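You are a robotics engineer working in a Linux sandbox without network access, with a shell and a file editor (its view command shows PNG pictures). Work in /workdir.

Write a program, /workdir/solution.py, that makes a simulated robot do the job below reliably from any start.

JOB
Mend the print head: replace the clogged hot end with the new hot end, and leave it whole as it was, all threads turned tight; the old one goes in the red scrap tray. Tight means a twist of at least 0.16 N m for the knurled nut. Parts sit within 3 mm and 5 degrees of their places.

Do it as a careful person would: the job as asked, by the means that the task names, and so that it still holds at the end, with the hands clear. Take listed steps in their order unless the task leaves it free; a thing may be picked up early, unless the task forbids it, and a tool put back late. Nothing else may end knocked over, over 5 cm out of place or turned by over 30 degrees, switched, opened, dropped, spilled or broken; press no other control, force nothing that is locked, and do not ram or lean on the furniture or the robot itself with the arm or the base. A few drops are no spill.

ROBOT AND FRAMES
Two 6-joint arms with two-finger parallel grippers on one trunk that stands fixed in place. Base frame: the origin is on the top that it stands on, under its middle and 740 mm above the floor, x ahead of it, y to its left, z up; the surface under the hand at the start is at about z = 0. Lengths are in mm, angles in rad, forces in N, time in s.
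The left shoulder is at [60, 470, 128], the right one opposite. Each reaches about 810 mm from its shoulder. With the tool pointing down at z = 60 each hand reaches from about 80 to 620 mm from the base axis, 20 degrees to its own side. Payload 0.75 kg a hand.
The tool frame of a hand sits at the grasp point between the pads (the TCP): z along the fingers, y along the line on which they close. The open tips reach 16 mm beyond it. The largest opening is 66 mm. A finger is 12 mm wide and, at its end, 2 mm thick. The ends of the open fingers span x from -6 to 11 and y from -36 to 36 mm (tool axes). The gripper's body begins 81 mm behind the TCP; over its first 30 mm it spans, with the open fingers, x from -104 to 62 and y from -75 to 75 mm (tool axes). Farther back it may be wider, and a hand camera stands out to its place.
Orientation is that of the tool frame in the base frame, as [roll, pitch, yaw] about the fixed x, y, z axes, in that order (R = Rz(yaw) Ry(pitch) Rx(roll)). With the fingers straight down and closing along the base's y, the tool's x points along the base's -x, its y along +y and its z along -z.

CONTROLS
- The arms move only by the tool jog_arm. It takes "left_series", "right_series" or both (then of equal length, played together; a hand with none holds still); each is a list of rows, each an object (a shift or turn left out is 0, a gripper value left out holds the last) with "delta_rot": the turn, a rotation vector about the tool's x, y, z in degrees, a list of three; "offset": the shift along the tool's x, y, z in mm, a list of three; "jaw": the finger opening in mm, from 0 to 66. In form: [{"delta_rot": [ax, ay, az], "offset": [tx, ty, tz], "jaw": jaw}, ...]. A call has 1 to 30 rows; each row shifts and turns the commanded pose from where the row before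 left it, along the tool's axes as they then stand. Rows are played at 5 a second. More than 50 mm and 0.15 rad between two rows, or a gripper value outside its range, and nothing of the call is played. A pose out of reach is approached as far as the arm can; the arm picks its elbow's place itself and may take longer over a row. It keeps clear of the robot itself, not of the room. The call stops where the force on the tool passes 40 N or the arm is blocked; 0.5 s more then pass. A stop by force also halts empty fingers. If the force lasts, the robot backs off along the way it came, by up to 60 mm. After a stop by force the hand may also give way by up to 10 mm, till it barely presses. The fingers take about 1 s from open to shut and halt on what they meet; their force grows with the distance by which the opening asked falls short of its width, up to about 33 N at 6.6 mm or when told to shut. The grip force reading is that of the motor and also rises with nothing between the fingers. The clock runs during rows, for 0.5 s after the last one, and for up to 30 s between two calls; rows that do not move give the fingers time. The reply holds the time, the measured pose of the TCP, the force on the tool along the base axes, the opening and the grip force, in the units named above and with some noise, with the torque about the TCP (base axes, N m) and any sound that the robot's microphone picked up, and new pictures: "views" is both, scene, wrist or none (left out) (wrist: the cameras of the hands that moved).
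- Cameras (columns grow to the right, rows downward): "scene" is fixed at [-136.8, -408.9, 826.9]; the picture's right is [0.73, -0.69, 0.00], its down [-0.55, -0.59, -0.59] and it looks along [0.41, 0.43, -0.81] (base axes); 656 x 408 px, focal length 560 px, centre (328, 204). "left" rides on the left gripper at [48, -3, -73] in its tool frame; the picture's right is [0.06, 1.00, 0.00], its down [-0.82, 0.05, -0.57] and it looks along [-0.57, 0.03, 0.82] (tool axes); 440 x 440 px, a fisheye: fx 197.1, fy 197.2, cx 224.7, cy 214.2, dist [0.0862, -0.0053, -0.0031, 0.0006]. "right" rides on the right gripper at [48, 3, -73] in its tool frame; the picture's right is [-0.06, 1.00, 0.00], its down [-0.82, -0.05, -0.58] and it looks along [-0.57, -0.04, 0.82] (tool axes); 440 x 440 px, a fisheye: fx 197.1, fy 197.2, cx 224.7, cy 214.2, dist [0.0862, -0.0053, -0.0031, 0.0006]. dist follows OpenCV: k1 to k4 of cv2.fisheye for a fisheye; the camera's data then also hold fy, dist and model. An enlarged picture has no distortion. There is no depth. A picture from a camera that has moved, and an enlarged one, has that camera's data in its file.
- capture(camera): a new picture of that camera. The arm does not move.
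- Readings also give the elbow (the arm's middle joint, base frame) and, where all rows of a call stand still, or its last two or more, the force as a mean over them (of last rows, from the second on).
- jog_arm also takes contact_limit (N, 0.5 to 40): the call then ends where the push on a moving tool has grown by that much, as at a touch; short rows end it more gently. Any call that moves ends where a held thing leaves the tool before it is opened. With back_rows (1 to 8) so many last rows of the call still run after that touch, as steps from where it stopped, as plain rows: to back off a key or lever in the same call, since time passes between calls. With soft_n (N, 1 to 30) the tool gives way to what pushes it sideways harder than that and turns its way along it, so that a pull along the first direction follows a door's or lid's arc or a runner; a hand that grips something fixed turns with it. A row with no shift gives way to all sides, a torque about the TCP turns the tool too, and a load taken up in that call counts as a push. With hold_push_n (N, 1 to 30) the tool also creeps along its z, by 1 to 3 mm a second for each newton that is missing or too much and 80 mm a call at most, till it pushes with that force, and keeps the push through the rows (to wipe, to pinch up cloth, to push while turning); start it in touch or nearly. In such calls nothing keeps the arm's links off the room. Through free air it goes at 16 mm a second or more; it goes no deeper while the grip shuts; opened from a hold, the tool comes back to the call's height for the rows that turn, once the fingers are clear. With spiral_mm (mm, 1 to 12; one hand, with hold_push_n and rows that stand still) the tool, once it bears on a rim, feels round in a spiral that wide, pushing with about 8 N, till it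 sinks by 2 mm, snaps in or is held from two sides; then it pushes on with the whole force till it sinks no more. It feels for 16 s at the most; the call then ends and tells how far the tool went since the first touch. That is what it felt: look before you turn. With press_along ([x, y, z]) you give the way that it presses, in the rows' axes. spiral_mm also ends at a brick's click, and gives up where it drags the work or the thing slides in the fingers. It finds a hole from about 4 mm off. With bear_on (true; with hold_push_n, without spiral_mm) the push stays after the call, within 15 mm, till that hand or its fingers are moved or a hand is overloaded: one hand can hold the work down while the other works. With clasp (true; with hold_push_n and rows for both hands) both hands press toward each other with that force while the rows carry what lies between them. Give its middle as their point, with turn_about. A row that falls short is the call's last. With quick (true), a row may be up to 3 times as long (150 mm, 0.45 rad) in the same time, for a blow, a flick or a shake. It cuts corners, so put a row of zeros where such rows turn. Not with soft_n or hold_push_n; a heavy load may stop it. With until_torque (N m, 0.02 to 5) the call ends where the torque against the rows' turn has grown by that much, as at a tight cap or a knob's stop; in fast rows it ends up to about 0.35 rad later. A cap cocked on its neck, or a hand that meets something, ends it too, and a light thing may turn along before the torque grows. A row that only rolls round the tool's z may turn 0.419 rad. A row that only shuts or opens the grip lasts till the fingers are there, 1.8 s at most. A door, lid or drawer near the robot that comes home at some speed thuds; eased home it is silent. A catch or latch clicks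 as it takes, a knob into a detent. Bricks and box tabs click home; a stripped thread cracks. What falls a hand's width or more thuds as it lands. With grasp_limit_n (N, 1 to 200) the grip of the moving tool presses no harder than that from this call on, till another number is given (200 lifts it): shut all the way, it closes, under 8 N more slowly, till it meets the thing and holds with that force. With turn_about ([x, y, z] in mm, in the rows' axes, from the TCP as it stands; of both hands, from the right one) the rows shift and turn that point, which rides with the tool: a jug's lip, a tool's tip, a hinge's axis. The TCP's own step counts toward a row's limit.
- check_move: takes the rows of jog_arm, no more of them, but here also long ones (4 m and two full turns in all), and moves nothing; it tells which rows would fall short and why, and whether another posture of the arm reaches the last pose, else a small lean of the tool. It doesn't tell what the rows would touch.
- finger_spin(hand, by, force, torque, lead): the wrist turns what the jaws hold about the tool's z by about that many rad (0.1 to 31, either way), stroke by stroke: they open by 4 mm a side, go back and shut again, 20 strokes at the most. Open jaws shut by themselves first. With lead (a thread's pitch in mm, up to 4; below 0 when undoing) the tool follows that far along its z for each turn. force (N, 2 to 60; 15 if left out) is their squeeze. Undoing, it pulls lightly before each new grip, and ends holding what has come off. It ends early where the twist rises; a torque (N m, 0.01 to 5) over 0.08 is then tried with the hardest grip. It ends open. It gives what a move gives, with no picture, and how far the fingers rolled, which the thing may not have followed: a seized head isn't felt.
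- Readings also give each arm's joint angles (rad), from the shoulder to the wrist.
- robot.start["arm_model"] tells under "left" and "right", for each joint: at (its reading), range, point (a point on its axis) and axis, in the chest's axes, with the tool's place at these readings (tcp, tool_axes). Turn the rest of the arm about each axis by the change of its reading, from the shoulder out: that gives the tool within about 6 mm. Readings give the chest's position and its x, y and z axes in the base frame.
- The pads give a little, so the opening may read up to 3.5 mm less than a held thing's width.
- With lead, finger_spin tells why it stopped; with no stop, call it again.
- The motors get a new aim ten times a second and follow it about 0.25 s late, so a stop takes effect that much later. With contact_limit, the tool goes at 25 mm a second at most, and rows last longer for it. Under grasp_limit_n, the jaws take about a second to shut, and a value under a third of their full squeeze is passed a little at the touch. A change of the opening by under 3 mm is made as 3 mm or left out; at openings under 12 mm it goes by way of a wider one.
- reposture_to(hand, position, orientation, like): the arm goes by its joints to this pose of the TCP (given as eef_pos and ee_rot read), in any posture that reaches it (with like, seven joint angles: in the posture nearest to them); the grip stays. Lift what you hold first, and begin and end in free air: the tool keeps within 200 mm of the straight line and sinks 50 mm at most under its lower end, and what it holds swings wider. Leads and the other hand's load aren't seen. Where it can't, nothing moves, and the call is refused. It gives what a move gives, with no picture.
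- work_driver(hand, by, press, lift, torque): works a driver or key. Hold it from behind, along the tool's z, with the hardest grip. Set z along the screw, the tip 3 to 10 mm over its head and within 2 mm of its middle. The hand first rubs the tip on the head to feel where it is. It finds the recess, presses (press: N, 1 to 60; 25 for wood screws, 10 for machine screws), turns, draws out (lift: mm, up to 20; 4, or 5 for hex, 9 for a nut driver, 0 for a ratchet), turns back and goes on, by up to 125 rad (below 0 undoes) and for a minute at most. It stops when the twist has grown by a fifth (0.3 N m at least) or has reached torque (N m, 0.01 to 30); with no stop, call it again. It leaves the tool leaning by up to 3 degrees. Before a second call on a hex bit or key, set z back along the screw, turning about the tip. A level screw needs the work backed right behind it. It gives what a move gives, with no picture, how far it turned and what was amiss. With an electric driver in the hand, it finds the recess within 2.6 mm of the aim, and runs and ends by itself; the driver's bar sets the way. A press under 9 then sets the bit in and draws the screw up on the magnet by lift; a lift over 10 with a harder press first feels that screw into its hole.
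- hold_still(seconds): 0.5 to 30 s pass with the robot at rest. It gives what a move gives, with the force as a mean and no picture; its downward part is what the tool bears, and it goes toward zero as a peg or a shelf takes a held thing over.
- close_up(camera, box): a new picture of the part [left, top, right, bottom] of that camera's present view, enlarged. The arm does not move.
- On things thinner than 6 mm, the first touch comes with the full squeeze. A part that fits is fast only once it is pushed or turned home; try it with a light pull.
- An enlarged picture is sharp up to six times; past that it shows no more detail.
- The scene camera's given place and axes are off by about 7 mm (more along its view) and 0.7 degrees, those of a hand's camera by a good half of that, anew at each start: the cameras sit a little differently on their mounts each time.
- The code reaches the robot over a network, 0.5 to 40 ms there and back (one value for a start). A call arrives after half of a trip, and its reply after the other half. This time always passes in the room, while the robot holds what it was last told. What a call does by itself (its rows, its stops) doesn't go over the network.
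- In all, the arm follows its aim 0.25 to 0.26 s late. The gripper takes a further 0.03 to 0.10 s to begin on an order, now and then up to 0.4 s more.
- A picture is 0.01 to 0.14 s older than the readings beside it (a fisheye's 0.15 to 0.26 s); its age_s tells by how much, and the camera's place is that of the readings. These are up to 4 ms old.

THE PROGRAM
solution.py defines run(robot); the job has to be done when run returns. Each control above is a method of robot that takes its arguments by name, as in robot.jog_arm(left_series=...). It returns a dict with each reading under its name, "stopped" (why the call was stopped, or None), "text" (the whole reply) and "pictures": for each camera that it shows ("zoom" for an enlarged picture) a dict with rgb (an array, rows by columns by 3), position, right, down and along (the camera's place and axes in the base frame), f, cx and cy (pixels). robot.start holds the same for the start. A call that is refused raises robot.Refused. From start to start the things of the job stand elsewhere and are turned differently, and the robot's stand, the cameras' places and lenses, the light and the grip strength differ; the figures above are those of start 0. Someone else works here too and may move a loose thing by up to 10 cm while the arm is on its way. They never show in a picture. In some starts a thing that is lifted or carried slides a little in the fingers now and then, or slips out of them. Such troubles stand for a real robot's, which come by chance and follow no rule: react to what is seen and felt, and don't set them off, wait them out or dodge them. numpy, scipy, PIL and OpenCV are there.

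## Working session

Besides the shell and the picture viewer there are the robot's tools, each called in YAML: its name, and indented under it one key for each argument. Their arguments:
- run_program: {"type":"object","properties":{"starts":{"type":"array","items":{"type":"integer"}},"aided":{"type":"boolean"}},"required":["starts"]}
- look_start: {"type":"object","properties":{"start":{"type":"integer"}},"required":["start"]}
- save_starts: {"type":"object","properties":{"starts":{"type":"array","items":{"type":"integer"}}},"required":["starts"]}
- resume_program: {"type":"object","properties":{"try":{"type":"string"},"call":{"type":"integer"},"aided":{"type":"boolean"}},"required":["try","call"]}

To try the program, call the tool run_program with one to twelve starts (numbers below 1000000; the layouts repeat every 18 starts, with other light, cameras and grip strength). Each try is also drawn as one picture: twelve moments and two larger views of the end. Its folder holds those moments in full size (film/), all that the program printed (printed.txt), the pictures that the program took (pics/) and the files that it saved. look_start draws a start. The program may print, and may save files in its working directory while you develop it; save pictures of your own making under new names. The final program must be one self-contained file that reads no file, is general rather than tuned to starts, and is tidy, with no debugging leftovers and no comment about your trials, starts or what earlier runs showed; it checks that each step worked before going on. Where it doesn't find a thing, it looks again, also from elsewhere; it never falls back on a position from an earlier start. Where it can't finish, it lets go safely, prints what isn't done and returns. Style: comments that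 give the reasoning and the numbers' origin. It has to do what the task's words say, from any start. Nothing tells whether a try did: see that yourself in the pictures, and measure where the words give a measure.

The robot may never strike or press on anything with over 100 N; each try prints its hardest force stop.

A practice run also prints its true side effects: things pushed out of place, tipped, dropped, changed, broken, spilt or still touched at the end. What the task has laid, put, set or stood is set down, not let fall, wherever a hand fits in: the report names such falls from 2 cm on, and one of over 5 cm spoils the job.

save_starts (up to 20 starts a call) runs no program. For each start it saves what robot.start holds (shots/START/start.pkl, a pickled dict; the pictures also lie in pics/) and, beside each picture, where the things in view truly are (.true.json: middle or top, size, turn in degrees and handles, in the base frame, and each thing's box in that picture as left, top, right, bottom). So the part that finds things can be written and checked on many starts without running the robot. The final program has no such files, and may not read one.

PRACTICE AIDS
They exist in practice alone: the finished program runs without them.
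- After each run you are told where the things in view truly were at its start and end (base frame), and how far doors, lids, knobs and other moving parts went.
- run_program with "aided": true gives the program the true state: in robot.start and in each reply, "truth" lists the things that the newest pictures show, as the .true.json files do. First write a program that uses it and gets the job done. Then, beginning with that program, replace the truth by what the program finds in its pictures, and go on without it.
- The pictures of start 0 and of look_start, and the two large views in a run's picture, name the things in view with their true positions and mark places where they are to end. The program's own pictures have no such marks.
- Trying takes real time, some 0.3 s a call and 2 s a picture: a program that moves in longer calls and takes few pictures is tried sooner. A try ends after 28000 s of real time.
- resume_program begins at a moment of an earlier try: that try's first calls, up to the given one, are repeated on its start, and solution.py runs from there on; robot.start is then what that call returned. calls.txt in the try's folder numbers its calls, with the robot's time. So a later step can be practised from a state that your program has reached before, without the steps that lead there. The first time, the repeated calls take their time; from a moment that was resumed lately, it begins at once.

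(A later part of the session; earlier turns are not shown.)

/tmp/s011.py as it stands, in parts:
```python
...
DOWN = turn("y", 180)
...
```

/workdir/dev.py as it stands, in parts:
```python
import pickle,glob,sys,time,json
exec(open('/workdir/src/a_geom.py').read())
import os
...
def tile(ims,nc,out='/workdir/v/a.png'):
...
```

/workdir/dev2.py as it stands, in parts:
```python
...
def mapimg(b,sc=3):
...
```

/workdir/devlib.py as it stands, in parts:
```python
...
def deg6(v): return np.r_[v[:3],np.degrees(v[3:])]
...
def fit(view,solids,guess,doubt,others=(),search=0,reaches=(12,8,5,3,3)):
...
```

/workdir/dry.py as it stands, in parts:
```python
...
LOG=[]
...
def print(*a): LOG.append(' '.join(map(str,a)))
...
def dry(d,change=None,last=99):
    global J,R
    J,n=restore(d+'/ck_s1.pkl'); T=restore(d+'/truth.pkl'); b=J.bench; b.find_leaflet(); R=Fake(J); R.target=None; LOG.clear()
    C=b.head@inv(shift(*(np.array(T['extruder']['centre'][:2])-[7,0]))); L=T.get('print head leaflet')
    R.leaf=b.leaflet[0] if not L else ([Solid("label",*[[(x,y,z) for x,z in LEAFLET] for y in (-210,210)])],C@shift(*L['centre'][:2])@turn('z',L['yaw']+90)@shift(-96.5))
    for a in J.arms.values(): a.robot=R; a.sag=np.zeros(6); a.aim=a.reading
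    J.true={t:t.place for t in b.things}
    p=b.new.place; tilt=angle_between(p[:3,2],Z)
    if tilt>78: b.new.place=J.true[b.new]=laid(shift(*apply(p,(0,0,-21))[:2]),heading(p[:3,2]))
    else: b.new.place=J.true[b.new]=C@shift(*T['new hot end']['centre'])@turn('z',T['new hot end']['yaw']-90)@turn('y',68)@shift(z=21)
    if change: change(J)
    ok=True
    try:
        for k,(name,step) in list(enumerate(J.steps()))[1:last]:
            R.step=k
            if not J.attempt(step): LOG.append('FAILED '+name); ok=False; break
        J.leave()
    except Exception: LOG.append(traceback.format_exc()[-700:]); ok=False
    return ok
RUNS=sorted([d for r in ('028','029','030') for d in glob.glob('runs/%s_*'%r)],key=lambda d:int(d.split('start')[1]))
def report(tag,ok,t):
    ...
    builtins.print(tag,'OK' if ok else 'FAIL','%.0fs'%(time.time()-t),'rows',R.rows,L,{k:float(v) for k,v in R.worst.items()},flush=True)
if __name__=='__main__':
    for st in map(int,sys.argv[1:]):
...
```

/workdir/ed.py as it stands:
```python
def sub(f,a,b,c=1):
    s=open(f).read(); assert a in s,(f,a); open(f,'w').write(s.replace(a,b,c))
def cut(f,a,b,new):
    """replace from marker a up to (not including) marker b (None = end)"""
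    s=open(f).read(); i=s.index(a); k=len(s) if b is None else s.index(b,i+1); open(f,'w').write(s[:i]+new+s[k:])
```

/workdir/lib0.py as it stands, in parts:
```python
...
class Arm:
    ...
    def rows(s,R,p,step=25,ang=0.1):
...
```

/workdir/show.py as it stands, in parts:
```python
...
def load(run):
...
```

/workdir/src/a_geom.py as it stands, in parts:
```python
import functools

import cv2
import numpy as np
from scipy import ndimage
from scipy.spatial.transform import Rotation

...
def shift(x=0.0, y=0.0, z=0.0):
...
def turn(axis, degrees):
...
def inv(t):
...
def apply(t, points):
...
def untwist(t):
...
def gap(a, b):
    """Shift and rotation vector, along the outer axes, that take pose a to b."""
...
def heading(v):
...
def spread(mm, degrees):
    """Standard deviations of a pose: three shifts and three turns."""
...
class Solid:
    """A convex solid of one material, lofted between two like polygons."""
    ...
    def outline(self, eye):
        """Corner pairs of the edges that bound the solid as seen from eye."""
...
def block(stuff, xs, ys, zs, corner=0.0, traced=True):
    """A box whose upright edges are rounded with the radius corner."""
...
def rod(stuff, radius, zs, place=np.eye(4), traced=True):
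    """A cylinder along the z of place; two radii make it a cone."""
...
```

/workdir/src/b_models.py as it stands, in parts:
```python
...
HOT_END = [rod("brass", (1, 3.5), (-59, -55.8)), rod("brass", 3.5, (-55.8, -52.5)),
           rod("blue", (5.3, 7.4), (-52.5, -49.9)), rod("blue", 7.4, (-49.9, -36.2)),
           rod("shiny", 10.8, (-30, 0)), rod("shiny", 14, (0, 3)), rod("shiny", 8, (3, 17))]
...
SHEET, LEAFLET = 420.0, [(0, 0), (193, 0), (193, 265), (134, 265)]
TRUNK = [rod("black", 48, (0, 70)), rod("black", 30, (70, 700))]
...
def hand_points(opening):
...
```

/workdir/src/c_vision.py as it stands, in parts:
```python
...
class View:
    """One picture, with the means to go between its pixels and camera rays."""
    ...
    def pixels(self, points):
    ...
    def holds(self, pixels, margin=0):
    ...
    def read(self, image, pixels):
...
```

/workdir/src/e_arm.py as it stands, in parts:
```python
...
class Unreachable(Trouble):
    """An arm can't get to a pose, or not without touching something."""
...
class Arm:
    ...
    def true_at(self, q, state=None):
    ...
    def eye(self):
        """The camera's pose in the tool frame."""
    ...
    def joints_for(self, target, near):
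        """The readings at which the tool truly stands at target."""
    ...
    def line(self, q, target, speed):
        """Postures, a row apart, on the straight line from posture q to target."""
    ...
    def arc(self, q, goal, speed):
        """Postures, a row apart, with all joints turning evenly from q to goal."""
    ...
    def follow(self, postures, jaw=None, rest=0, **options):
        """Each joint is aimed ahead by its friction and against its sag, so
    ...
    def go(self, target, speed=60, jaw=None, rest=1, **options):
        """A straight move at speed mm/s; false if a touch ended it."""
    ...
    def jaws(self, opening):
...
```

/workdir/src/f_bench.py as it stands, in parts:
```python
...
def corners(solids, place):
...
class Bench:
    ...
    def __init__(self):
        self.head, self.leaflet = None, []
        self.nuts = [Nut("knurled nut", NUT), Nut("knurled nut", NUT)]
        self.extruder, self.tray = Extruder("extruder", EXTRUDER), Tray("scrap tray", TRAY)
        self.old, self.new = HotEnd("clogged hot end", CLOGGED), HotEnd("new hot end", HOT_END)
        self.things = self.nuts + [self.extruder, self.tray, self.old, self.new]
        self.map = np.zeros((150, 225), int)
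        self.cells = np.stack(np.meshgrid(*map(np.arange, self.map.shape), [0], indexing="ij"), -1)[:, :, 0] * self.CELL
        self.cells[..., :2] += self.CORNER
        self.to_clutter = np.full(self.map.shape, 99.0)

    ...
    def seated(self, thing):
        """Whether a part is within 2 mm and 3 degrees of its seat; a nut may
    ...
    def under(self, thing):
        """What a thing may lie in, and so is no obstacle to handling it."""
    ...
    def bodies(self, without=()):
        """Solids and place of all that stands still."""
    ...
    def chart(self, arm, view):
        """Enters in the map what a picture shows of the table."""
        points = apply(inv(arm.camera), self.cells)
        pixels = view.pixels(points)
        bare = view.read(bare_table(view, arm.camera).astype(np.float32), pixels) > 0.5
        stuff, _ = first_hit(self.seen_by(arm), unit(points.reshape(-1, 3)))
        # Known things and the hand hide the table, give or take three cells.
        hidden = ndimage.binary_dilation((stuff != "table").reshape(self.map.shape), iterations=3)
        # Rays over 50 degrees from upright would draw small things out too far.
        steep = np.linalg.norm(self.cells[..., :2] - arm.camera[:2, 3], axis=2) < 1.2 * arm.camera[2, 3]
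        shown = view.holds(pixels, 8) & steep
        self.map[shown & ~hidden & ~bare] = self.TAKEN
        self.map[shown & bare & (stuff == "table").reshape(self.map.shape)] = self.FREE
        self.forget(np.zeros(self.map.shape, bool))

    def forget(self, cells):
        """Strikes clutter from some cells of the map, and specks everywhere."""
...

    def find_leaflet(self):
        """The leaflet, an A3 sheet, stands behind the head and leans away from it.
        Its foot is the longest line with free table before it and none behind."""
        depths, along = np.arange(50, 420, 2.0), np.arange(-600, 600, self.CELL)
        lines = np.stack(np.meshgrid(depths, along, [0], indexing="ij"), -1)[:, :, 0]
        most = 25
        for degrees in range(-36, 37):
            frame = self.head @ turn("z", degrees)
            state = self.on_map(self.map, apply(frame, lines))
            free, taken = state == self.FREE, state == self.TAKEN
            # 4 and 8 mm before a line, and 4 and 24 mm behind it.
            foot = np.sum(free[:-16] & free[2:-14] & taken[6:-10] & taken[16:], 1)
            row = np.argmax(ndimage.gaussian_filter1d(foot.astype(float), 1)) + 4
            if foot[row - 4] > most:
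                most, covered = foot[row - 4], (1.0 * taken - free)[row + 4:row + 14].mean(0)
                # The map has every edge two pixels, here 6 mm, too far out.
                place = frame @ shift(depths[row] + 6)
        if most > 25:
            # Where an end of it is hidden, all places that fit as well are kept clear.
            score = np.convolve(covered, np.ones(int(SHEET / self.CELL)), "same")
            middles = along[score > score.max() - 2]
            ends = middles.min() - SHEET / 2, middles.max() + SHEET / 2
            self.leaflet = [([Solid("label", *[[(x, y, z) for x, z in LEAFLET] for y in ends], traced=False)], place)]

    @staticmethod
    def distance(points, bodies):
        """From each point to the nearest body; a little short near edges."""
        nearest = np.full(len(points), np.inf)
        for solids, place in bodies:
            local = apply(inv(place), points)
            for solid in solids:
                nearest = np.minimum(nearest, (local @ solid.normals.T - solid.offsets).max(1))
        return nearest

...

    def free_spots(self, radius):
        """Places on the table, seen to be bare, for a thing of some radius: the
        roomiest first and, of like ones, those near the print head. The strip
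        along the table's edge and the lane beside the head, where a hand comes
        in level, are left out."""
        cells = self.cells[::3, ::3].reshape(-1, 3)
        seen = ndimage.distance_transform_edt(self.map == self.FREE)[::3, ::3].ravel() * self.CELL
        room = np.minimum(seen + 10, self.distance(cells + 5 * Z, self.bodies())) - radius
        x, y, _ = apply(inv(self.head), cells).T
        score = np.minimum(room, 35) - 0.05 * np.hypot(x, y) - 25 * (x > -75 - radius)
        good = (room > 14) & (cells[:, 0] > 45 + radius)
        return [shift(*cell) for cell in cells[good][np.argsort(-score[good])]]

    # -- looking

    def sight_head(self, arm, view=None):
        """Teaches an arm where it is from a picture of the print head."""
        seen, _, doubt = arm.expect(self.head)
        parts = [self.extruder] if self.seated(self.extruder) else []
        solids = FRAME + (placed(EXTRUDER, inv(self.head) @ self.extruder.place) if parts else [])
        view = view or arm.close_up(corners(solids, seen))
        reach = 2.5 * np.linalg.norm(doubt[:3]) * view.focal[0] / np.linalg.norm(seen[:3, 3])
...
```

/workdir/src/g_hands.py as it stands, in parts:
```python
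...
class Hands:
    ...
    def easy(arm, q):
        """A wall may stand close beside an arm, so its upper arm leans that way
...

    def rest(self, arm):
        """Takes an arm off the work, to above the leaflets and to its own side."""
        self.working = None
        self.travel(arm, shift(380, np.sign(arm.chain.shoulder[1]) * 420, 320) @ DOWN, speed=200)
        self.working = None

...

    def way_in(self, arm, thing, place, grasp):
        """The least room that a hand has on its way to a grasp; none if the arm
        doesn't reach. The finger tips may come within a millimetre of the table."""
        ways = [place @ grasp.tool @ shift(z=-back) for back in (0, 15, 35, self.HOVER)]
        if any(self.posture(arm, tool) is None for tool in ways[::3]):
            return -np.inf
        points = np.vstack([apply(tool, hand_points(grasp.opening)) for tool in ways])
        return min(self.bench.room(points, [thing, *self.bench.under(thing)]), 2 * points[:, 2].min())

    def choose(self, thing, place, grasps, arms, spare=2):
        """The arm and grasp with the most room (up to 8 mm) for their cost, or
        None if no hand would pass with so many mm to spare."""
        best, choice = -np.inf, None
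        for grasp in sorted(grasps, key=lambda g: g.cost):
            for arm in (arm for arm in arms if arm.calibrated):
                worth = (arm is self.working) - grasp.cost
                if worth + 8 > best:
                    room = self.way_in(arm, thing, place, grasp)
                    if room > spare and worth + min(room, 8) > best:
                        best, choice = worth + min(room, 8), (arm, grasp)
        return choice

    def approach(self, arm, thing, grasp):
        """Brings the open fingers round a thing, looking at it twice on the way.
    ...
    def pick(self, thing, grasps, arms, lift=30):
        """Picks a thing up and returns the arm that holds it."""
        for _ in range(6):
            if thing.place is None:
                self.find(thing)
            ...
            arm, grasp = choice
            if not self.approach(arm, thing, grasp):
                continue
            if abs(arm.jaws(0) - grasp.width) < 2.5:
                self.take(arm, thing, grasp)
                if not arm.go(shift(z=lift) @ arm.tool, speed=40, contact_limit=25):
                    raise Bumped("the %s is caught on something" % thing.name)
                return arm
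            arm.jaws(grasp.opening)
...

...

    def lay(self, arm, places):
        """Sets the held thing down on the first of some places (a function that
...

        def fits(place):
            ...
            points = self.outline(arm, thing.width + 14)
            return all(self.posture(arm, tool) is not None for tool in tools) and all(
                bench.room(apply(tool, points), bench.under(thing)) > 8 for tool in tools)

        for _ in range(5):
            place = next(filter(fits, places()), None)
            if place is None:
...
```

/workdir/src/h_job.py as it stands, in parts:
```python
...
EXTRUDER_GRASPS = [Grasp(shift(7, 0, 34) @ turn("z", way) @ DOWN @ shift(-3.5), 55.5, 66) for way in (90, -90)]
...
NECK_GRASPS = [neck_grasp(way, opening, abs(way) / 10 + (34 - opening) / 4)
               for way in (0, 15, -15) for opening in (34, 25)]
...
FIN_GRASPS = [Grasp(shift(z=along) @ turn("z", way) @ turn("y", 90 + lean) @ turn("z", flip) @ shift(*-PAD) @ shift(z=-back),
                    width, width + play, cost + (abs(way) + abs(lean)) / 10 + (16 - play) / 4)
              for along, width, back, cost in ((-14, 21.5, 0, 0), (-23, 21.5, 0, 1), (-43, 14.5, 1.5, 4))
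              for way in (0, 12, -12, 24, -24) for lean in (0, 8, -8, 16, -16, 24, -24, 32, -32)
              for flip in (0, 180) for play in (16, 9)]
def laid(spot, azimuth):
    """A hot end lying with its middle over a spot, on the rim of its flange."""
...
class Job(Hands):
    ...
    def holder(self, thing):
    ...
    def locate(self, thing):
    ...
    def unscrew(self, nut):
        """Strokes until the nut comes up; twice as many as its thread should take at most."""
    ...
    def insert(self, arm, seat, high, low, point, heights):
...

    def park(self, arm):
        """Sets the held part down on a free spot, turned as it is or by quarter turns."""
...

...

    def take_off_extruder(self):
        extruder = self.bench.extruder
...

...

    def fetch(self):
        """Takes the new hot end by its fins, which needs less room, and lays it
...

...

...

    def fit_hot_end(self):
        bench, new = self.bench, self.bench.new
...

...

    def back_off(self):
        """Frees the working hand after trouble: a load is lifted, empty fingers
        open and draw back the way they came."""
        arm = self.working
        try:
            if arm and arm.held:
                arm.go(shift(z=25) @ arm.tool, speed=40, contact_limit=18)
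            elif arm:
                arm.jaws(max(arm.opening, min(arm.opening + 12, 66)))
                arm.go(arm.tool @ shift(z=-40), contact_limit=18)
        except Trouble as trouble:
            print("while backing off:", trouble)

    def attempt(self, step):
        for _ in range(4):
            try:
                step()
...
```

View /workdir/v/a.png

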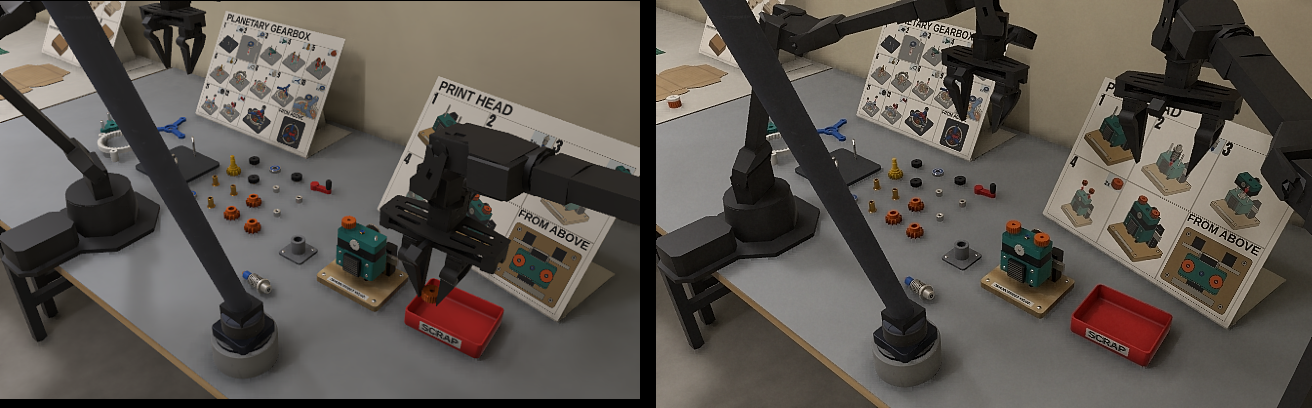

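```bash
cd /workdir && cat > e1.py <<'E'
from ed import *
sub('src/a_geom.py','from scipy.spatial','from scipy.sparse.csgraph import dijkstra\nfrom scipy.spatial')
cut('src/g_hands.py','    @staticmethod\n    def easy','    def rest(self, arm):','''    def ease(self, arm, q):
        """How far (mm) a posture is from a bad one: the upper arm at the wall,
        which is 525 mm to the right of the print head; the arm folded back over
        its own base; a wrist so straight that it can't follow rows."""
        wall = -565 if self.bench.head is None else self.bench.head[1, 3] - 525
        elbow = arm.chain.shoulder[1] + arm.chain.upper * np.sin(q[1]) * np.sin(q[0])
        return min(elbow - wall, 300 * (q[1] + 0.85), 300 * (q[4] - 0.2))

    def posture(self, arm, target):
        """The posture for a tool pose, with 30 mm of ease and 0.12 rad left in each joint."""
        return next((q for q in arm.chain.postures(target, 0.12) if self.ease(arm, q) > 30), None)

    def column(self, arm, q):
        """A posture and those straight above it, 20 mm apart, while they are easy."""
        foot, postures = arm.true_at(q), [q]
        for rise in np.arange(20, 360 - foot[2, 3], 20):
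            try:
                above = arm.joints_for(shift(z=rise) @ foot, postures[-1])
            except Unreachable:
                break
            if self.ease(arm, above) < min(20, self.ease(arm, q)) or np.abs(above - postures[-1]).max() > 0.3:
                break
            postures.append(above)
        return postures

    def hubs(self, arm, ends):
        """Postures to pass through: over the print head, where there is room to
        roll, and over the ends of a way, but well out from the trunk."""
        places = [arm.true_at(q)[:2, 3] for q in ends]
        places = [(max(x, 200), y) for x, y in places] + ([] if self.bench.head is None else [self.bench.head[:2, 3]])
        found = [self.posture(arm, shift(x, y, z) @ DOWN) for x, y in places for z in (130, 200, 270)]
        return [np.r_[q[:5], end[5]] for q in found if q is not None for end in ends]

    def route(self, arm, goal, free):
        """The quickest chain of postures to goal: straight up, across by turning
        the joints evenly, and straight down. A link is only tested once it is on
        the quickest chain that is left."""
        up, down = self.column(arm, arm.q), self.column(arm, goal)[::-1]
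        nodes = np.array(up + self.hubs(arm, [arm.q, goal]) + down)
        cost = 0.3 + np.linalg.norm((nodes[:, None] - nodes) * [2, 2, 2, 1, 1, 1], axis=2)
        blocked = [not free(q) for q in nodes]
        cost[blocked] = cost[:, blocked] = 0
        passed = {(k, k + 1) for k in [*range(len(up) - 1), *range(len(nodes) - len(down), len(nodes) - 1)]}
        for link in passed:
            cost[link] = 0.1
        while True:
            before, chain = dijkstra(cost, indices=0, return_predecessors=True)[1], [len(nodes) - 1]
            if before[-1] < 0:
                raise Unreachable("the %s arm finds no free way" % arm.side)
            while chain[0]:
                chain.insert(0, before[chain[0]])
            for a, b in zip(chain, chain[1:]):
                if (a, b) not in passed and not all(map(free, arm.arc(nodes[a], nodes[b], 100))):
                    cost[a, b] = 0
                    break
                passed.add((a, b))
            else:
                return list(nodes[chain])

    def travel(self, arm, target, jaw=None, speed=150):
        """Takes a hand to target, passing everything by 15 mm (the trunk by less,
        if an end of the way is that near to it). The other hand makes room."""
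        if self.working not in (None, arm):
            self.rest(self.working)
        self.working = arm
        goal = self.posture(arm, target)
        if goal is None:
            raise Unreachable("a pose is out of the %s arm's reach" % arm.side)
        goal, points = arm.joints_for(target, goal), self.outline(arm, max(arm.opening, jaw or 0))
        spare = min(15, *(self.bench.room(apply(shift(z=300) @ end, points)) - 3 for end in (arm.tool, target)))
        ease = min(15, self.ease(arm, arm.q) - 3, self.ease(arm, goal) - 3)

        def free(q):
            passing = apply(arm.true_at(q), points)
            return self.ease(arm, q) > ease and passing[:, 2].min() > 15 and self.bench.room(passing) > spare

        chain = self.route(arm, goal, free)
        legs = [arm.arc(a, b, speed) for a, b in zip(chain, chain[1:])]
        # The fingers open only once they are clear.
        if jaw is not None and not free(arm.q):
            arm.follow([q for leg in legs[:[*map(free, chain), True].index(True)] for q in leg])
            legs = legs[[*map(free, chain), True].index(True):]
        arm.follow([q for leg in legs for q in leg] or [goal], jaw, rest=2)

''')
sub('src/g_hands.py','''        legs = [arm.arc(a, b, speed) for a, b in zip(chain, chain[1:])]
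        # The fingers open only once they are clear.
        if jaw is not None and not free(arm.q):
            arm.follow([q for leg in legs[:[*map(free, chain), True].index(True)] for q in leg])
            legs = legs[[*map(free, chain), True].index(True):]
        arm.follow([q for leg in legs for q in leg] or [goal], jaw, rest=2)
''','''        way = [q for a, b in zip(chain, chain[1:]) for q in arm.arc(a, b, speed)]
        # The fingers open only once they are clear.
        clear = next((k for k, q in enumerate(way) if jaw is None or free(q)), 0)
        if clear:
            arm.follow(way[:clear])
        arm.follow(way[clear:], jaw, rest=2)
''')
cut('src/f_bench.py','    def free_spots(self, radius):','    # -- looking','''    def free_spots(self, radius):
        """Places on the table, seen to be bare, for a thing of some radius: the
        roomiest first and, of like ones, those near the print head. The strip
        along the table's edge is left out; the lane beside the head, where a hand
        comes in level, and the ground round the new hot end come last."""
        cells = self.cells[::3, ::3].reshape(-1, 3)
        seen = ndimage.distance_transform_edt(self.map == self.FREE)[::3, ::3].ravel() * self.CELL
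        room = np.minimum(seen + 10, self.distance(cells + 5 * Z, self.bodies())) - radius
        x, y, _ = apply(inv(self.head), cells).T
        score = np.minimum(room, 35) - 0.05 * np.hypot(x, y) - 25 * (x > -75 - radius)
        if self.new.place is not None:
            score += np.minimum(self.distance(cells + 14 * Z, [(HOT_END, self.new.place)]) - radius, 55)
        good = (room > 14) & (cells[:, 0] > 45 + radius) & (np.hypot(x, y) < 290)
        return [shift(*cell) for cell in cells[good][np.argsort(-score[good])]]

''')
sub('src/g_hands.py','''            return all(self.posture(arm, tool) is not None for tool in tools) and all(
                bench.room(apply(tool, points), bench.under(thing)) > 8 for tool in tools)
''','''            return (all(self.posture(arm, tool) is not None for tool in tools)
                    and bench.distance(apply(tools[0], points), [(TRUNK, np.eye(4))]).min() > 25
                    and all(bench.room(apply(tool, points), bench.under(thing)) > 8 for tool in tools))
''')
cut('src/h_job.py','    def back_off(self):','    def attempt','''    def back_off(self):
        """Frees the working hand after trouble: a load is lifted, empty fingers
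        open and draw back the way they came."""
        arm = self.working
        if arm is None or self.bench.room(apply(arm.tool, self.outline(arm))) > 15:
            return
        try:
            if arm.held:
                arm.go(shift(z=25) @ arm.tool, speed=40, contact_limit=18)
            else:
                arm.jaws(min(arm.opening + 12, 66))
                arm.go(arm.tool @ shift(z=-40), contact_limit=18)
        except Trouble as trouble:
            print("while backing off:", trouble)

''')
E
python3 e1.py; cat > dryall.sh <<'E'
export OMP_NUM_THREADS=1 OPENBLAS_NUM_THREADS=1; (timeout 570 python3 dry.py 0 1 2 3 4 5 6 7 8 > v/d1.txt 2>&1 &  timeout 570 python3 dry.py 9 10 11 12 13 14 15 16 17 > v/d2.txt 2>&1; wait); cat v/d1.txt v/d2.txt | uniq | cut -c1-${1:-330}
E
V=1 bash dryall.sh
```

```text
0 OK 32s rows 1015 ['l:neck0'] {(5, 'head'): 2.0}
1 OK 33s rows 1069 ['l:fin3', 'l:neck0'] {(5, 'head'): 2.0}
2 OK 15s rows 1079 ['l:fin0', 'l:neck0'] {(5, 'head'): 2.0}
3 OK 13s rows 990 ['l:neck0'] {(5, 'head'): 2.0}
4 OK 17s rows 1121 ['r:fin4', 'l:neck0'] {(5, 'head'): 2.0}
5 OK 18s rows 1042 ['l:neck0'] {(5, 'head'): 2.0}
6 FAIL 47s rows 428 ['trying again: there is no room to grip the new hot end', 'FAILED fit the new hot end'] {}
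7 OK 16s rows 964 ['r:neck0'] {(5, 'head'): 2.0}
8 FAIL 7s rows 289 ['trying again: there is no free place for the extruder', 'FAILED take off the extruder'] {}
9 FAIL 34s rows 422 ['trying again: there is no room to grip the new hot end', 'FAILED fit the new hot end'] {}
10 FAIL 9s rows 287 ['trying again: there is no free place for the extruder', 'FAILED take off the extruder'] {}
11 OK 19s rows 1079 ['r:fin0', 'r:neck0'] {(5, 'head'): 2.0}
12 OK 14s rows 1023 ['l:neck2'] {(5, 'head'): 2.0}
13 FAIL 6s rows 291 ['trying again: there is no free place for the extruder', 'FAILED take off the extruder'] {}
14 OK 20s rows 1042 ['l:neck0'] {(5, 'head'): 2.0}
15 FAIL 15s rows 486 ['r:fin2', 'trying again: there is no free place for the new hot end', 'FAILED fit the new hot end'] {}
16 OK 17s rows 1125 ['r:fin2', 'l:neck0'] {(5, 'head'): 2.0}
17 OK 13s rows 1052 ['r:neck2'] {(5, 'head'): 2.0}
```

```bash
cd /workdir && cat > t18.py <<'E'
src=open('dry.py').read().replace("__name__=='__main__'","False"); exec(src)
ims=[]
for st in map(int,sys.argv[1:]):
    t=time.time(); report(st,dry(RUNS[st],last=6),t); ims.append(mapimg(J.bench,3)[60:,40:-40])
tile(ims,3)
E
OMP_NUM_THREADS=1 python3 t18.py 6 8 9 10 13 15
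```

```text
6 FAIL 60s rows 428 ['trying again: there is no room to grip the new hot end', 'FAILED fit the new hot end'] {}
8 FAIL 7s rows 289 ['trying again: there is no free place for the extruder', 'FAILED take off the extruder'] {}
9 FAIL 32s rows 422 ['trying again: there is no room to grip the new hot end', 'FAILED fit the new hot end'] {}
10 FAIL 7s rows 287 ['trying again: there is no free place for the extruder', 'FAILED take off the extruder'] {}
13 FAIL 7s rows 291 ['trying again: there is no free place for the extruder', 'FAILED take off the extruder'] {}
15 FAIL 19s rows 486 ['r:fin2', 'trying again: there is no free place for the new hot end', 'FAILED fit the new hot end'] {}
```

View /workdir/v/a.png

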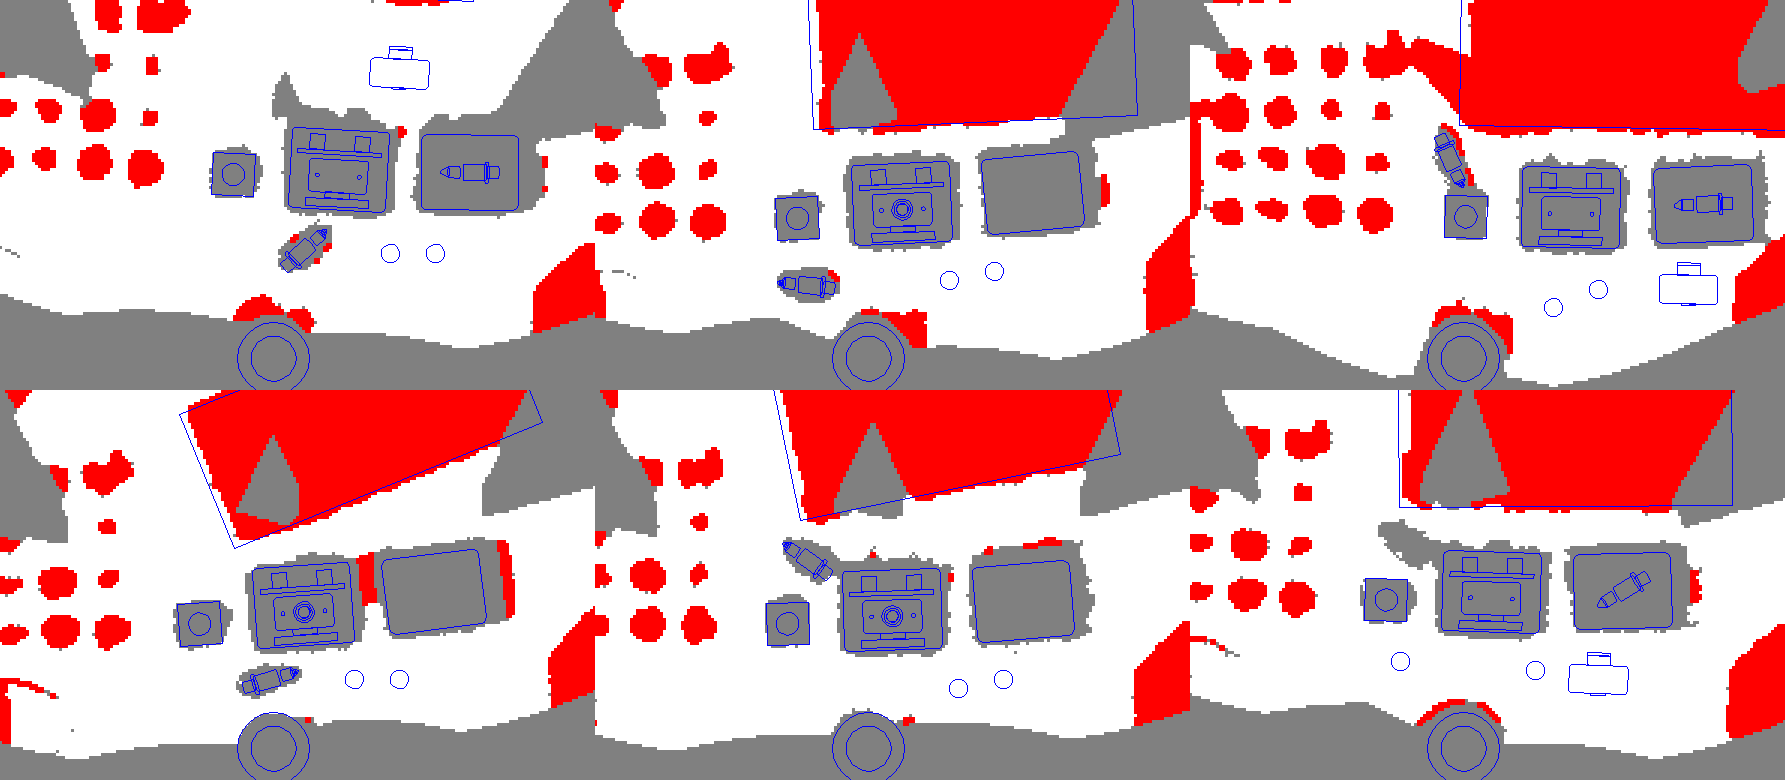

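```bash
cd /workdir && cat > e1.py <<'E'
from ed import *
f='src/f_bench.py'
cut(f,'        self.forget(np.zeros(self.map.shape, bool))','    def find_leaflet','''        self.tidy()

    def tidy(self):
        """Strikes from the map all specks, and the patches that lie wholly within
        28 mm of known things: those are their own shadows and fringes."""
        patches, _ = ndimage.label(ndimage.binary_opening(self.map == self.TAKEN, np.ones((2, 2))))
        apart = self.distance(self.cells[patches > 0] + 10 * Z, self.bodies()) > 28
        taken = np.isin(patches, patches[patches > 0][apart])
        self.map[(self.map == self.TAKEN) & ~taken] = self.UNSEEN
        self.to_clutter = np.minimum(ndimage.distance_transform_edt(~taken) * self.CELL, 99.0)

    def put(self, thing, place):
        """Notes a thing's place; clutter that the map had there was the thing."""
        thing.place = thing.last_place = place
        level = self.cells[self.map == self.TAKEN] + apply(place, thing.points.mean(0))[2] * Z
        self.map[self.map == self.TAKEN] = np.where(self.distance(level, [(thing.solids, place)]) < 12, self.UNSEEN, self.TAKEN)
        self.tidy()

''')
sub(f,'''            self.leaflet = [([Solid("label", *[[(x, y, z) for x, z in LEAFLET] for y in ends], traced=False)], place)]
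''','''            self.leaflet = [([Solid("label", *[[(x, y, z) for x, z in LEAFLET] for y in ends], traced=False)], place)]
            self.map[apply(inv(place), self.cells)[..., 0] > -10] &= ~(self.distance(
                self.cells.reshape(-1, 3), self.leaflet).reshape(self.map.shape) < 10) * 3
            self.tidy()
''')
sub(f,'''            self.map[apply(inv(place), self.cells)[..., 0] > -10] &= ~(self.distance(
                self.cells.reshape(-1, 3), self.leaflet).reshape(self.map.shape) < 10) * 3
''','''            self.map[self.distance(self.cells, self.leaflet) < 10] = self.UNSEEN
''')
sub(f,'nearest = np.full(len(points), np.inf)\n        for solids, place in bodies:\n            local = apply','nearest = np.full(points.shape[:-1], np.inf)\n        for solids, place in bodies:\n            local = apply')
sub(f,'solid.offsets).max(1))\n        return nearest','solid.offsets).max(-1))\n        return nearest')
sub(f,'self.head, self.leaflet = None, []','self.head, self.leaflet, self.kept = None, [], []')
sub(f,'self.distance(cells + 5 * Z, self.bodies())) - radius','self.distance(cells + 5 * Z, self.bodies() + self.kept)) - radius')
sub(f,'(np.hypot(x, y) < 290)','(np.hypot(x, y) < 340) & (cells[:, 0] < 430)')
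g='src/g_hands.py'
cut(g,'    def lay(self, arm, places):','        for _ in range(5):\n            place = next','''    def fits(self, arm, thing, grip, place):
        """Whether a hand can set a thing down at a place and let go of it, 8 mm
        from all else and 25 mm from the trunk, whose place is less well known."""
        bench = self.bench
        tools = [shift(z=rise) @ place @ inv(grip) for rise in (0, self.HOVER, 25)]
        if any(self.posture(arm, tool) is None for tool in tools[:2]):
            return False
        points = np.vstack([hand_points(round(thing.width + 14)), apply(grip, thing.points)])
        return (bench.distance(apply(tools[0], points), [(TRUNK, np.eye(4))]).min() > 25
                and all(bench.room(apply(tool, points), [thing, *bench.under(thing)]) > 8 for tool in tools))

    def lay(self, arm, places):
        """Sets the held thing down on the first of some places (a function that
        lists them anew from the map) that the hand can reach and that is still
        free when it gets there."""
        thing, bench = arm.held, self.bench

        def fits(place):
            return self.fits(arm, thing, thing.grip, place)

''')
h='src/h_job.py'
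cut(h,'    def park(self, arm):','    def take_off_extruder','''    def parking(self, thing, now):
        """Free places for a part that is now at some pose, turned as little as may be."""
        ways = sorted(range(-150, 181, 30), key=abs)
        if isinstance(thing, HotEnd):
            return (laid(spot, heading(now[:3, 2]) + way) for spot in self.bench.free_spots(30) for way in ways)
        radius = np.abs(thing.points[:, :2]).max()
        return (spot @ turn("z", heading(now[:3, 0]) + way) for spot in self.bench.free_spots(radius) for way in ways)

    def park(self, arm):
        thing = arm.held
        self.lay(arm, lambda: self.parking(thing, arm.tool @ thing.grip))

    def take_off_nut(self, nut):
        bench, extruder, grasp = self.bench, self.bench.extruder, EXTRUDER_GRASPS[0]
        self.locate(nut)
        if bench.seated(nut):
            self.unscrew(nut)
        if self.holder(nut):
            # The best place for the extruder, which needs far more room, is kept free.
            extruder.width, bench.kept = grasp.width, []
            places = (p for p in self.parking(extruder, bench.head) if self.fits(self.right, extruder, inv(grasp.tool), p))
            bench.kept = [([rod("grey", 56, (0, 40))], place) for place in itertools.islice(places, 1)]
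            self.park(self.right)
        bench.kept = []

''')
sub('src/a_geom.py','import functools\n','import functools\nimport itertools\n')
cut(h,'    def fetch(self):','    def fit_hot_end','''    def handy_places(self, arm, grip, now):
        """Where an arm could lay the new hot end so that a hand gets at its neck."""
        new = self.bench.new
        return (place for place in itertools.islice(self.parking(new, now), 0, None, 5)
                if self.fits(arm, new, grip, place) and self.choose(new, place, NECK_GRASPS[:1], self.arms.values(), 7))

    def fetch(self):
        """Takes the new hot end by its fins, which needs less room, and lays it
        down again where a hand gets at its neck."""
        new = self.bench.new

        def has_place(arm):
            choice = self.choose(new, new.place, FIN_GRASPS, [arm])
            if choice:
                new.width = choice[1].width
                return next(self.handy_places(arm, inv(choice[1].tool), new.place), None) is not None

        arm = self.holder(new) or self.pick(new, FIN_GRASPS, list(filter(has_place, self.arms.values())) or self.arms.values())
        self.lay(arm, lambda: self.handy_places(arm, new.grip, arm.tool @ new.grip))

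''')
sub('dry.py','b.find_leaflet(); R=','b.kept=[]; b.find_leaflet(); b.put(b.new,b.new.place); R=')
E
python3 e1.py; V=1 bash dryall.sh
```

```text
0 OK 33s rows 1015 ['l:neck0'] {(5, 'head'): 2.0}
1 OK 34s rows 1096 ['l:fin3', 'l:neck0'] {(5, 'head'): 2.0}
2 OK 13s rows 1028 ['l:neck2'] {(5, 'head'): 2.0}
3 OK 21s rows 989 ['l:neck0'] {(5, 'head'): 2.0}
4 OK 14s rows 1070 ['r:fin0', 'r:neck0'] {(5, 'head'): 2.0}
   travel fails right q [ 1.24  0.15  1.51  0.    1.47 -0.  ] here [191.96 -86.08 190.  ] to [  92.  -120.    91.5] [ 1.48  0.07  1.95 -0.    1.12 -1.6 ] held None
5 FAIL 75s rows 727 ['l:neck0', 'trying again: the right arm finds no free way', 'FAILED screw on the first nut'] {(5, 'head'): 2.0}
6 OK 21s rows 1130 ['r:fin1', 'r:neck0'] {(5, 'head'): 2.0}
7 OK 13s rows 1025 ['r:neck0'] {(5, 'head'): 2.0}
8 OK 15s rows 1191 ['l:fin0', 'l:neck0'] {(5, 'head'): 2.0}
9 OK 20s rows 1092 ['r:fin0', 'r:neck0'] {(5, 'head'): 2.0}
   travel fails right q [ 1.28  0.31  1.28  0.02  1.57 -0.  ] here [181.85 -40.76 190.  ] to [  92.  -108.    91.5] [ 1.48  0.11  1.9   0.    1.13 -1.73] held None
10 FAIL 78s rows 758 ['r:fin2', 'r:neck0', 'trying again: the right arm finds no free way', 'FAILED screw on the first nut'] {(5, 'head'): 2.0}
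11 OK 16s rows 1122 ['r:fin0', 'r:neck0'] {(5, 'head'): 2.0}
12 OK 14s rows 1025 ['l:neck2'] {(5, 'head'): 2.0}
13 OK 24s rows 1125 ['l:fin2', 'l:neck0'] {(5, 'head'): 2.0}
14 OK 20s rows 1050 ['l:neck0'] {(5, 'head'): 2.0}
15 OK 18s rows 1120 ['r:fin2', 'r:neck0'] {(5, 'head'): 2.0}
16 OK 16s rows 1078 ['r:fin2', 'r:neck0'] {(5, 'head'): 2.0}
17 OK 19s rows 1021 ['r:neck2'] {(5, 'head'): 2.0}
```

```bash
cd /workdir && cat > e1.py <<'E'
from ed import *
g='src/g_hands.py'
cut(g,'    def way_in(self','    def choose','''    def way_in(self, arm, thing, place, grasp):
        """The least room that a hand has on its way to a grasp; none if the arm
        doesn't reach. The finger tips may come within a millimetre of the table.
        Room at the trunk counts a third, since its place is less well known."""
        ways = [place @ grasp.tool @ shift(z=-back) for back in (0, 15, 35, self.HOVER)]
        if any(self.posture(arm, tool) is None for tool in ways[::3]):
            return -np.inf
        points = np.vstack([apply(tool, hand_points(grasp.opening)) for tool in ways])
        return min(self.bench.room(points, [thing, *self.bench.under(thing)]), 2 * points[:, 2].min(),
                   self.bench.distance(points, [(TRUNK, np.eye(4))]).min() / 3)

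''')
sub(g,'''            if not self.approach(arm, thing, grasp):
                continue
''','''            try:
                if not self.approach(arm, thing, grasp):
                    continue
            except Unreachable:
                grasps = [g for g in grasps if np.linalg.norm(gap(g.tool, grasp.tool)[3:]) > 0.3]
                continue
''')
E
python3 e1.py; V=1 bash dryall.sh; cat > dry2.py <<'E'
# random moves of hot end / tray by up to 10 cm
src=open('dry.py').read().replace("__name__=='__main__'","False"); exec(src)
def mover(seed):
    def change(J):
        r=np.random.default_rng(seed); b=J.bench
        for t in ([b.new,b.tray] if seed%3==0 else [b.new]):
            for _ in range(200):
                a=r.uniform(0,6.28); d=r.uniform(30,100); c=apply(t.place,t.points.mean(0))
                p=shift(c[0]+d*np.cos(a),c[1]+d*np.sin(a))
                p=laid(p,heading(t.place[:3,2])+r.uniform(-40,40)) if t is b.new else p@turn('z',heading(t.place[:3,0])+r.uniform(-20,20))
                P=apply(p,t.points)
                if b.room(P,[t])>8 and P[:,0].min()>0 and np.hypot(*(P[:,:2]-(60,-470)).T).min()>130:
                    b.map[b.distance(b.cells+10*Z,[(t.solids,t.place)])<20]=b.FREE
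                    t.place=J.true[t]=p; LOG.append('%s->%s'%(t.name[:5],p[:2,3].round())); break
    return change
for seed in range(int(sys.argv[1]),int(sys.argv[2])):
    t=time.time(); ok=dry(RUNS[seed%18],mover(seed)); R.worst.pop((5,'head'),0); report(seed,ok,t)
    if not ok: cv2.imwrite('v/f%d.png'%seed,mapimg(J.bench,3)[60:,40:-40])
E
export OMP_NUM_THREADS=1 OPENBLAS_NUM_THREADS=1; nohup python3 dry2.py 0 54 > v/r1.txt 2>&1 &
sleep 1
```

```text
0 OK 29s rows 1016 ['l:neck0'] {(5, 'head'): 2.0}
1 OK 35s rows 1102 ['l:fin3', 'l:neck0'] {(5, 'head'): 2.0}
2 OK 15s rows 1028 ['l:neck2'] {(5, 'head'): 2.0}
3 OK 13s rows 984 ['l:neck0'] {(5, 'head'): 2.0}
4 OK 16s rows 1070 ['r:fin0', 'r:neck0'] {(5, 'head'): 2.0}
5 OK 22s rows 1029 ['l:neck0'] {(5, 'head'): 2.0}
6 OK 26s rows 1121 ['r:fin0', 'r:neck0'] {(5, 'head'): 2.0}
7 OK 16s rows 1025 ['r:neck0'] {(5, 'head'): 2.0}
8 OK 18s rows 1193 ['l:fin1', 'l:neck0'] {(5, 'head'): 2.0}
9 OK 16s rows 1092 ['r:fin0', 'r:neck0'] {(5, 'head'): 2.0}
10 FAIL 100s rows 431 ['trying again: there is no room to grip the new hot end', 'FAILED fit the new hot end'] {}
11 OK 18s rows 1122 ['r:fin0', 'r:neck0'] {(5, 'head'): 2.0}
12 OK 16s rows 1025 ['l:neck2'] {(5, 'head'): 2.0}
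13 OK 29s rows 1125 ['l:fin2', 'l:neck0'] {(5, 'head'): 2.0}
14 OK 23s rows 1050 ['l:neck0'] {(5, 'head'): 2.0}
15 OK 21s rows 1120 ['r:fin2', 'r:neck0'] {(5, 'head'): 2.0}
16 OK 18s rows 1078 ['r:fin2', 'r:neck0'] {(5, 'head'): 2.0}
17 OK 18s rows 1052 ['r:neck2'] {(5, 'head'): 2.0}
```

```bash
cd /workdir && cat > t19.py <<'E'
exec(open('dev2.py').read())
TR=[rod("grey", 50, (0, 40)), block("black",(-34,34),(-34,34),(40,60),6), rod("black",34,(60,100)), rod("black", 25, (100, 500))]
ims=[]
for st in (0,5,10,16):
    s=pickle.load(open('shots/%d/start.pkl'%st,'rb')); v=View(s['pictures']['scene'])
    im=cv2.resize(v.rgb,None,fx=5,fy=5,interpolation=cv2.INTER_CUBIC)[...,::-1].copy()
    c=v.pixels(apply(inv(v.told),(0,0,70)))
    for z,r in ((0,50),(40,50),(100,25),(160,25)):
        for a in np.linspace(0,6.28,24):
            u=v.pixels(apply(inv(v.told),(r*np.cos(a),r*np.sin(a),z))); cv2.circle(im,tuple(np.round((u+.5)*5-.5).astype(int)),2,(0,0,255),-1)
    x,y=(c*5).astype(int); ims.append(im[max(y-400,0):y+300,x-250:x+200]); print(v.told[:3,3],c)
tile(ims,4)
E
python3 t19.py
```

```text
[-136.8 -408.9  826.9] [207.1  291.15]
[ -99.8 -394.2  935.8] [235.26 286.7 ]
[-369.3  280.   692.6] [312.41 357.46]
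[-148.8  453.6  960.5] [382.14 377.99]
```

View /workdir/v/a.png

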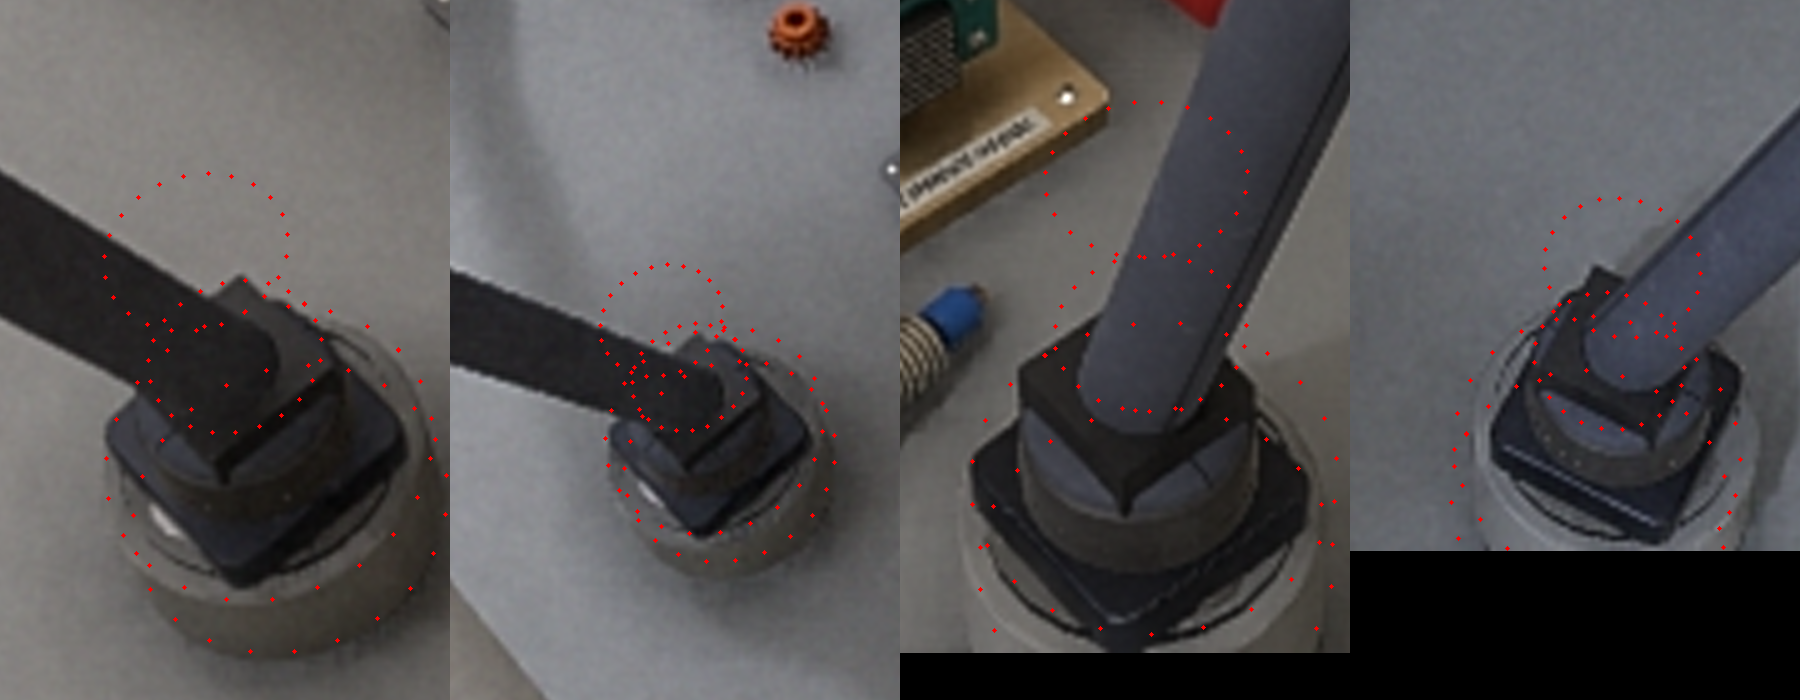

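```bash
cd /workdir && cat > t19.py <<'E'
exec(open('dev2.py').read())
V=[View(pickle.load(open('shots/%d/start.pkl'%st,'rb'))['pictures']['scene']) for st in range(18)]
res=[]
for lean in np.arange(-45,10,2.5):
  for side in np.arange(-20,21,5):
    P=apply(shift(z=95)@turn('y',lean)@turn('x',side),np.c_[np.zeros((30,2)),np.linspace(30,350,30)])
    s=[]
    for v in V:
        u=v.pixels(apply(inv(v.told),P)); ok=v.holds(u,2)
        s+=list(v.read(v.smooth,u[None])[0].mean(1)[ok])
    res.append((np.mean(s),lean,side))
print(np.array(sorted(res)[:5]))
_,lean,side=min(res)
TR=[rod("grey", 48, (0, 42)), block("black",(-33,33),(-33,33),(42,52),6), rod("black",30,(52,82)), block("black",(-20,20),(-20,20),(82,108)), rod("black", 16, (0, 600),shift(z=95)@turn('y',lean)@turn('x',side))]
ims=[]
for st in (0,3,5,7,10,16):
    v=V[st]; f=fit(v,TR,inv(v.told),spread(10,.5),search=9); print(st,f.share,f.count,deg6(untwist(v.told@f.place)))
    im=cv2.resize(v.rgb,None,fx=3,fy=3,interpolation=cv2.INTER_CUBIC)[...,::-1].copy()
    for so in TR:
        for a,b in so.outline(inv(f.place)[:3,3]):
            u=v.pixels(apply(f.place,so.corners[[a,b]])); cv2.line(im,*[tuple(np.round((w+.5)*3-.5).astype(int)) for w in u],(0,0,255),1)
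    x,y=(v.pixels(apply(inv(v.told),(0,0,70)))*3).astype(int); ims.append(im[max(y-330,0):y+170,max(x-250,0):x+250])
tile(ims,3)
E
python3 t19.py; cat v/r1.txt | cut -c1-250
```

```text
[[ 58.83 -20.     5.  ]
 [ 59.8  -20.     0.  ]
 [ 60.51 -17.5    0.  ]
 [ 60.89 -17.5    5.  ]
 [ 62.   -20.    10.  ]]
0 0.5509262495621924 8.13912561665671 [-0.67 -1.92 -1.74  0.05  0.02  0.01]
3 0.6958720461603337 11.544047096334895 [15.81 -1.37  7.17 -0.02  0.08  0.01]
5 0.6771519747549427 4.442446404894623 [-16.27  -4.86  -4.6    0.01  -0.07   0.  ]
7 0.2814392616526949 6.0863406693121025 [  4.74 -18.27  11.65   0.04   0.01  -0.03]
10 0.41791261819309716 14.39317090523064 [-5.74  4.75 -5.86 -0.09 -0.    0.01]
16 0.5986330583178913 8.054661754274292 [-0.16 -4.21  2.55 -0.    0.05 -0.01]
0 OK 20s rows 1203 ['new h->[372.  76.]', 'scrap->[ 108. -201.]', 'r:fin1', 'l:neck0'] {}
1 OK 20s rows 1216 ['new h->[127.  41.]', 'r:fin1', 'l:neck0'] {}
2 OK 14s rows 951 ['new h->[125. 134.]', 'r:neck0'] {}
3 OK 15s rows 1025 ['new h->[349. 175.]', 'scrap->[ 220. -231.]', 'l:fin0', 'l:neck0'] {}
4 OK 16s rows 961 ['new h->[ 116. -169.]', 'r:neck2'] {}
5 OK 23s rows 992 ['new h->[315.   5.]', 'r:neck0'] {}
6 OK 21s rows 1063 ['new h->[102. -76.]', 'scrap->[ 271. -237.]', 'r:fin1', 'r:neck0'] {}
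7 OK 17s rows 1045 ['new h->[172. 121.]', 'l:neck0'] {}
8 OK 19s rows 1104 ['new h->[ 44. 148.]', 'l:fin0', 'l:neck0'] {}
```

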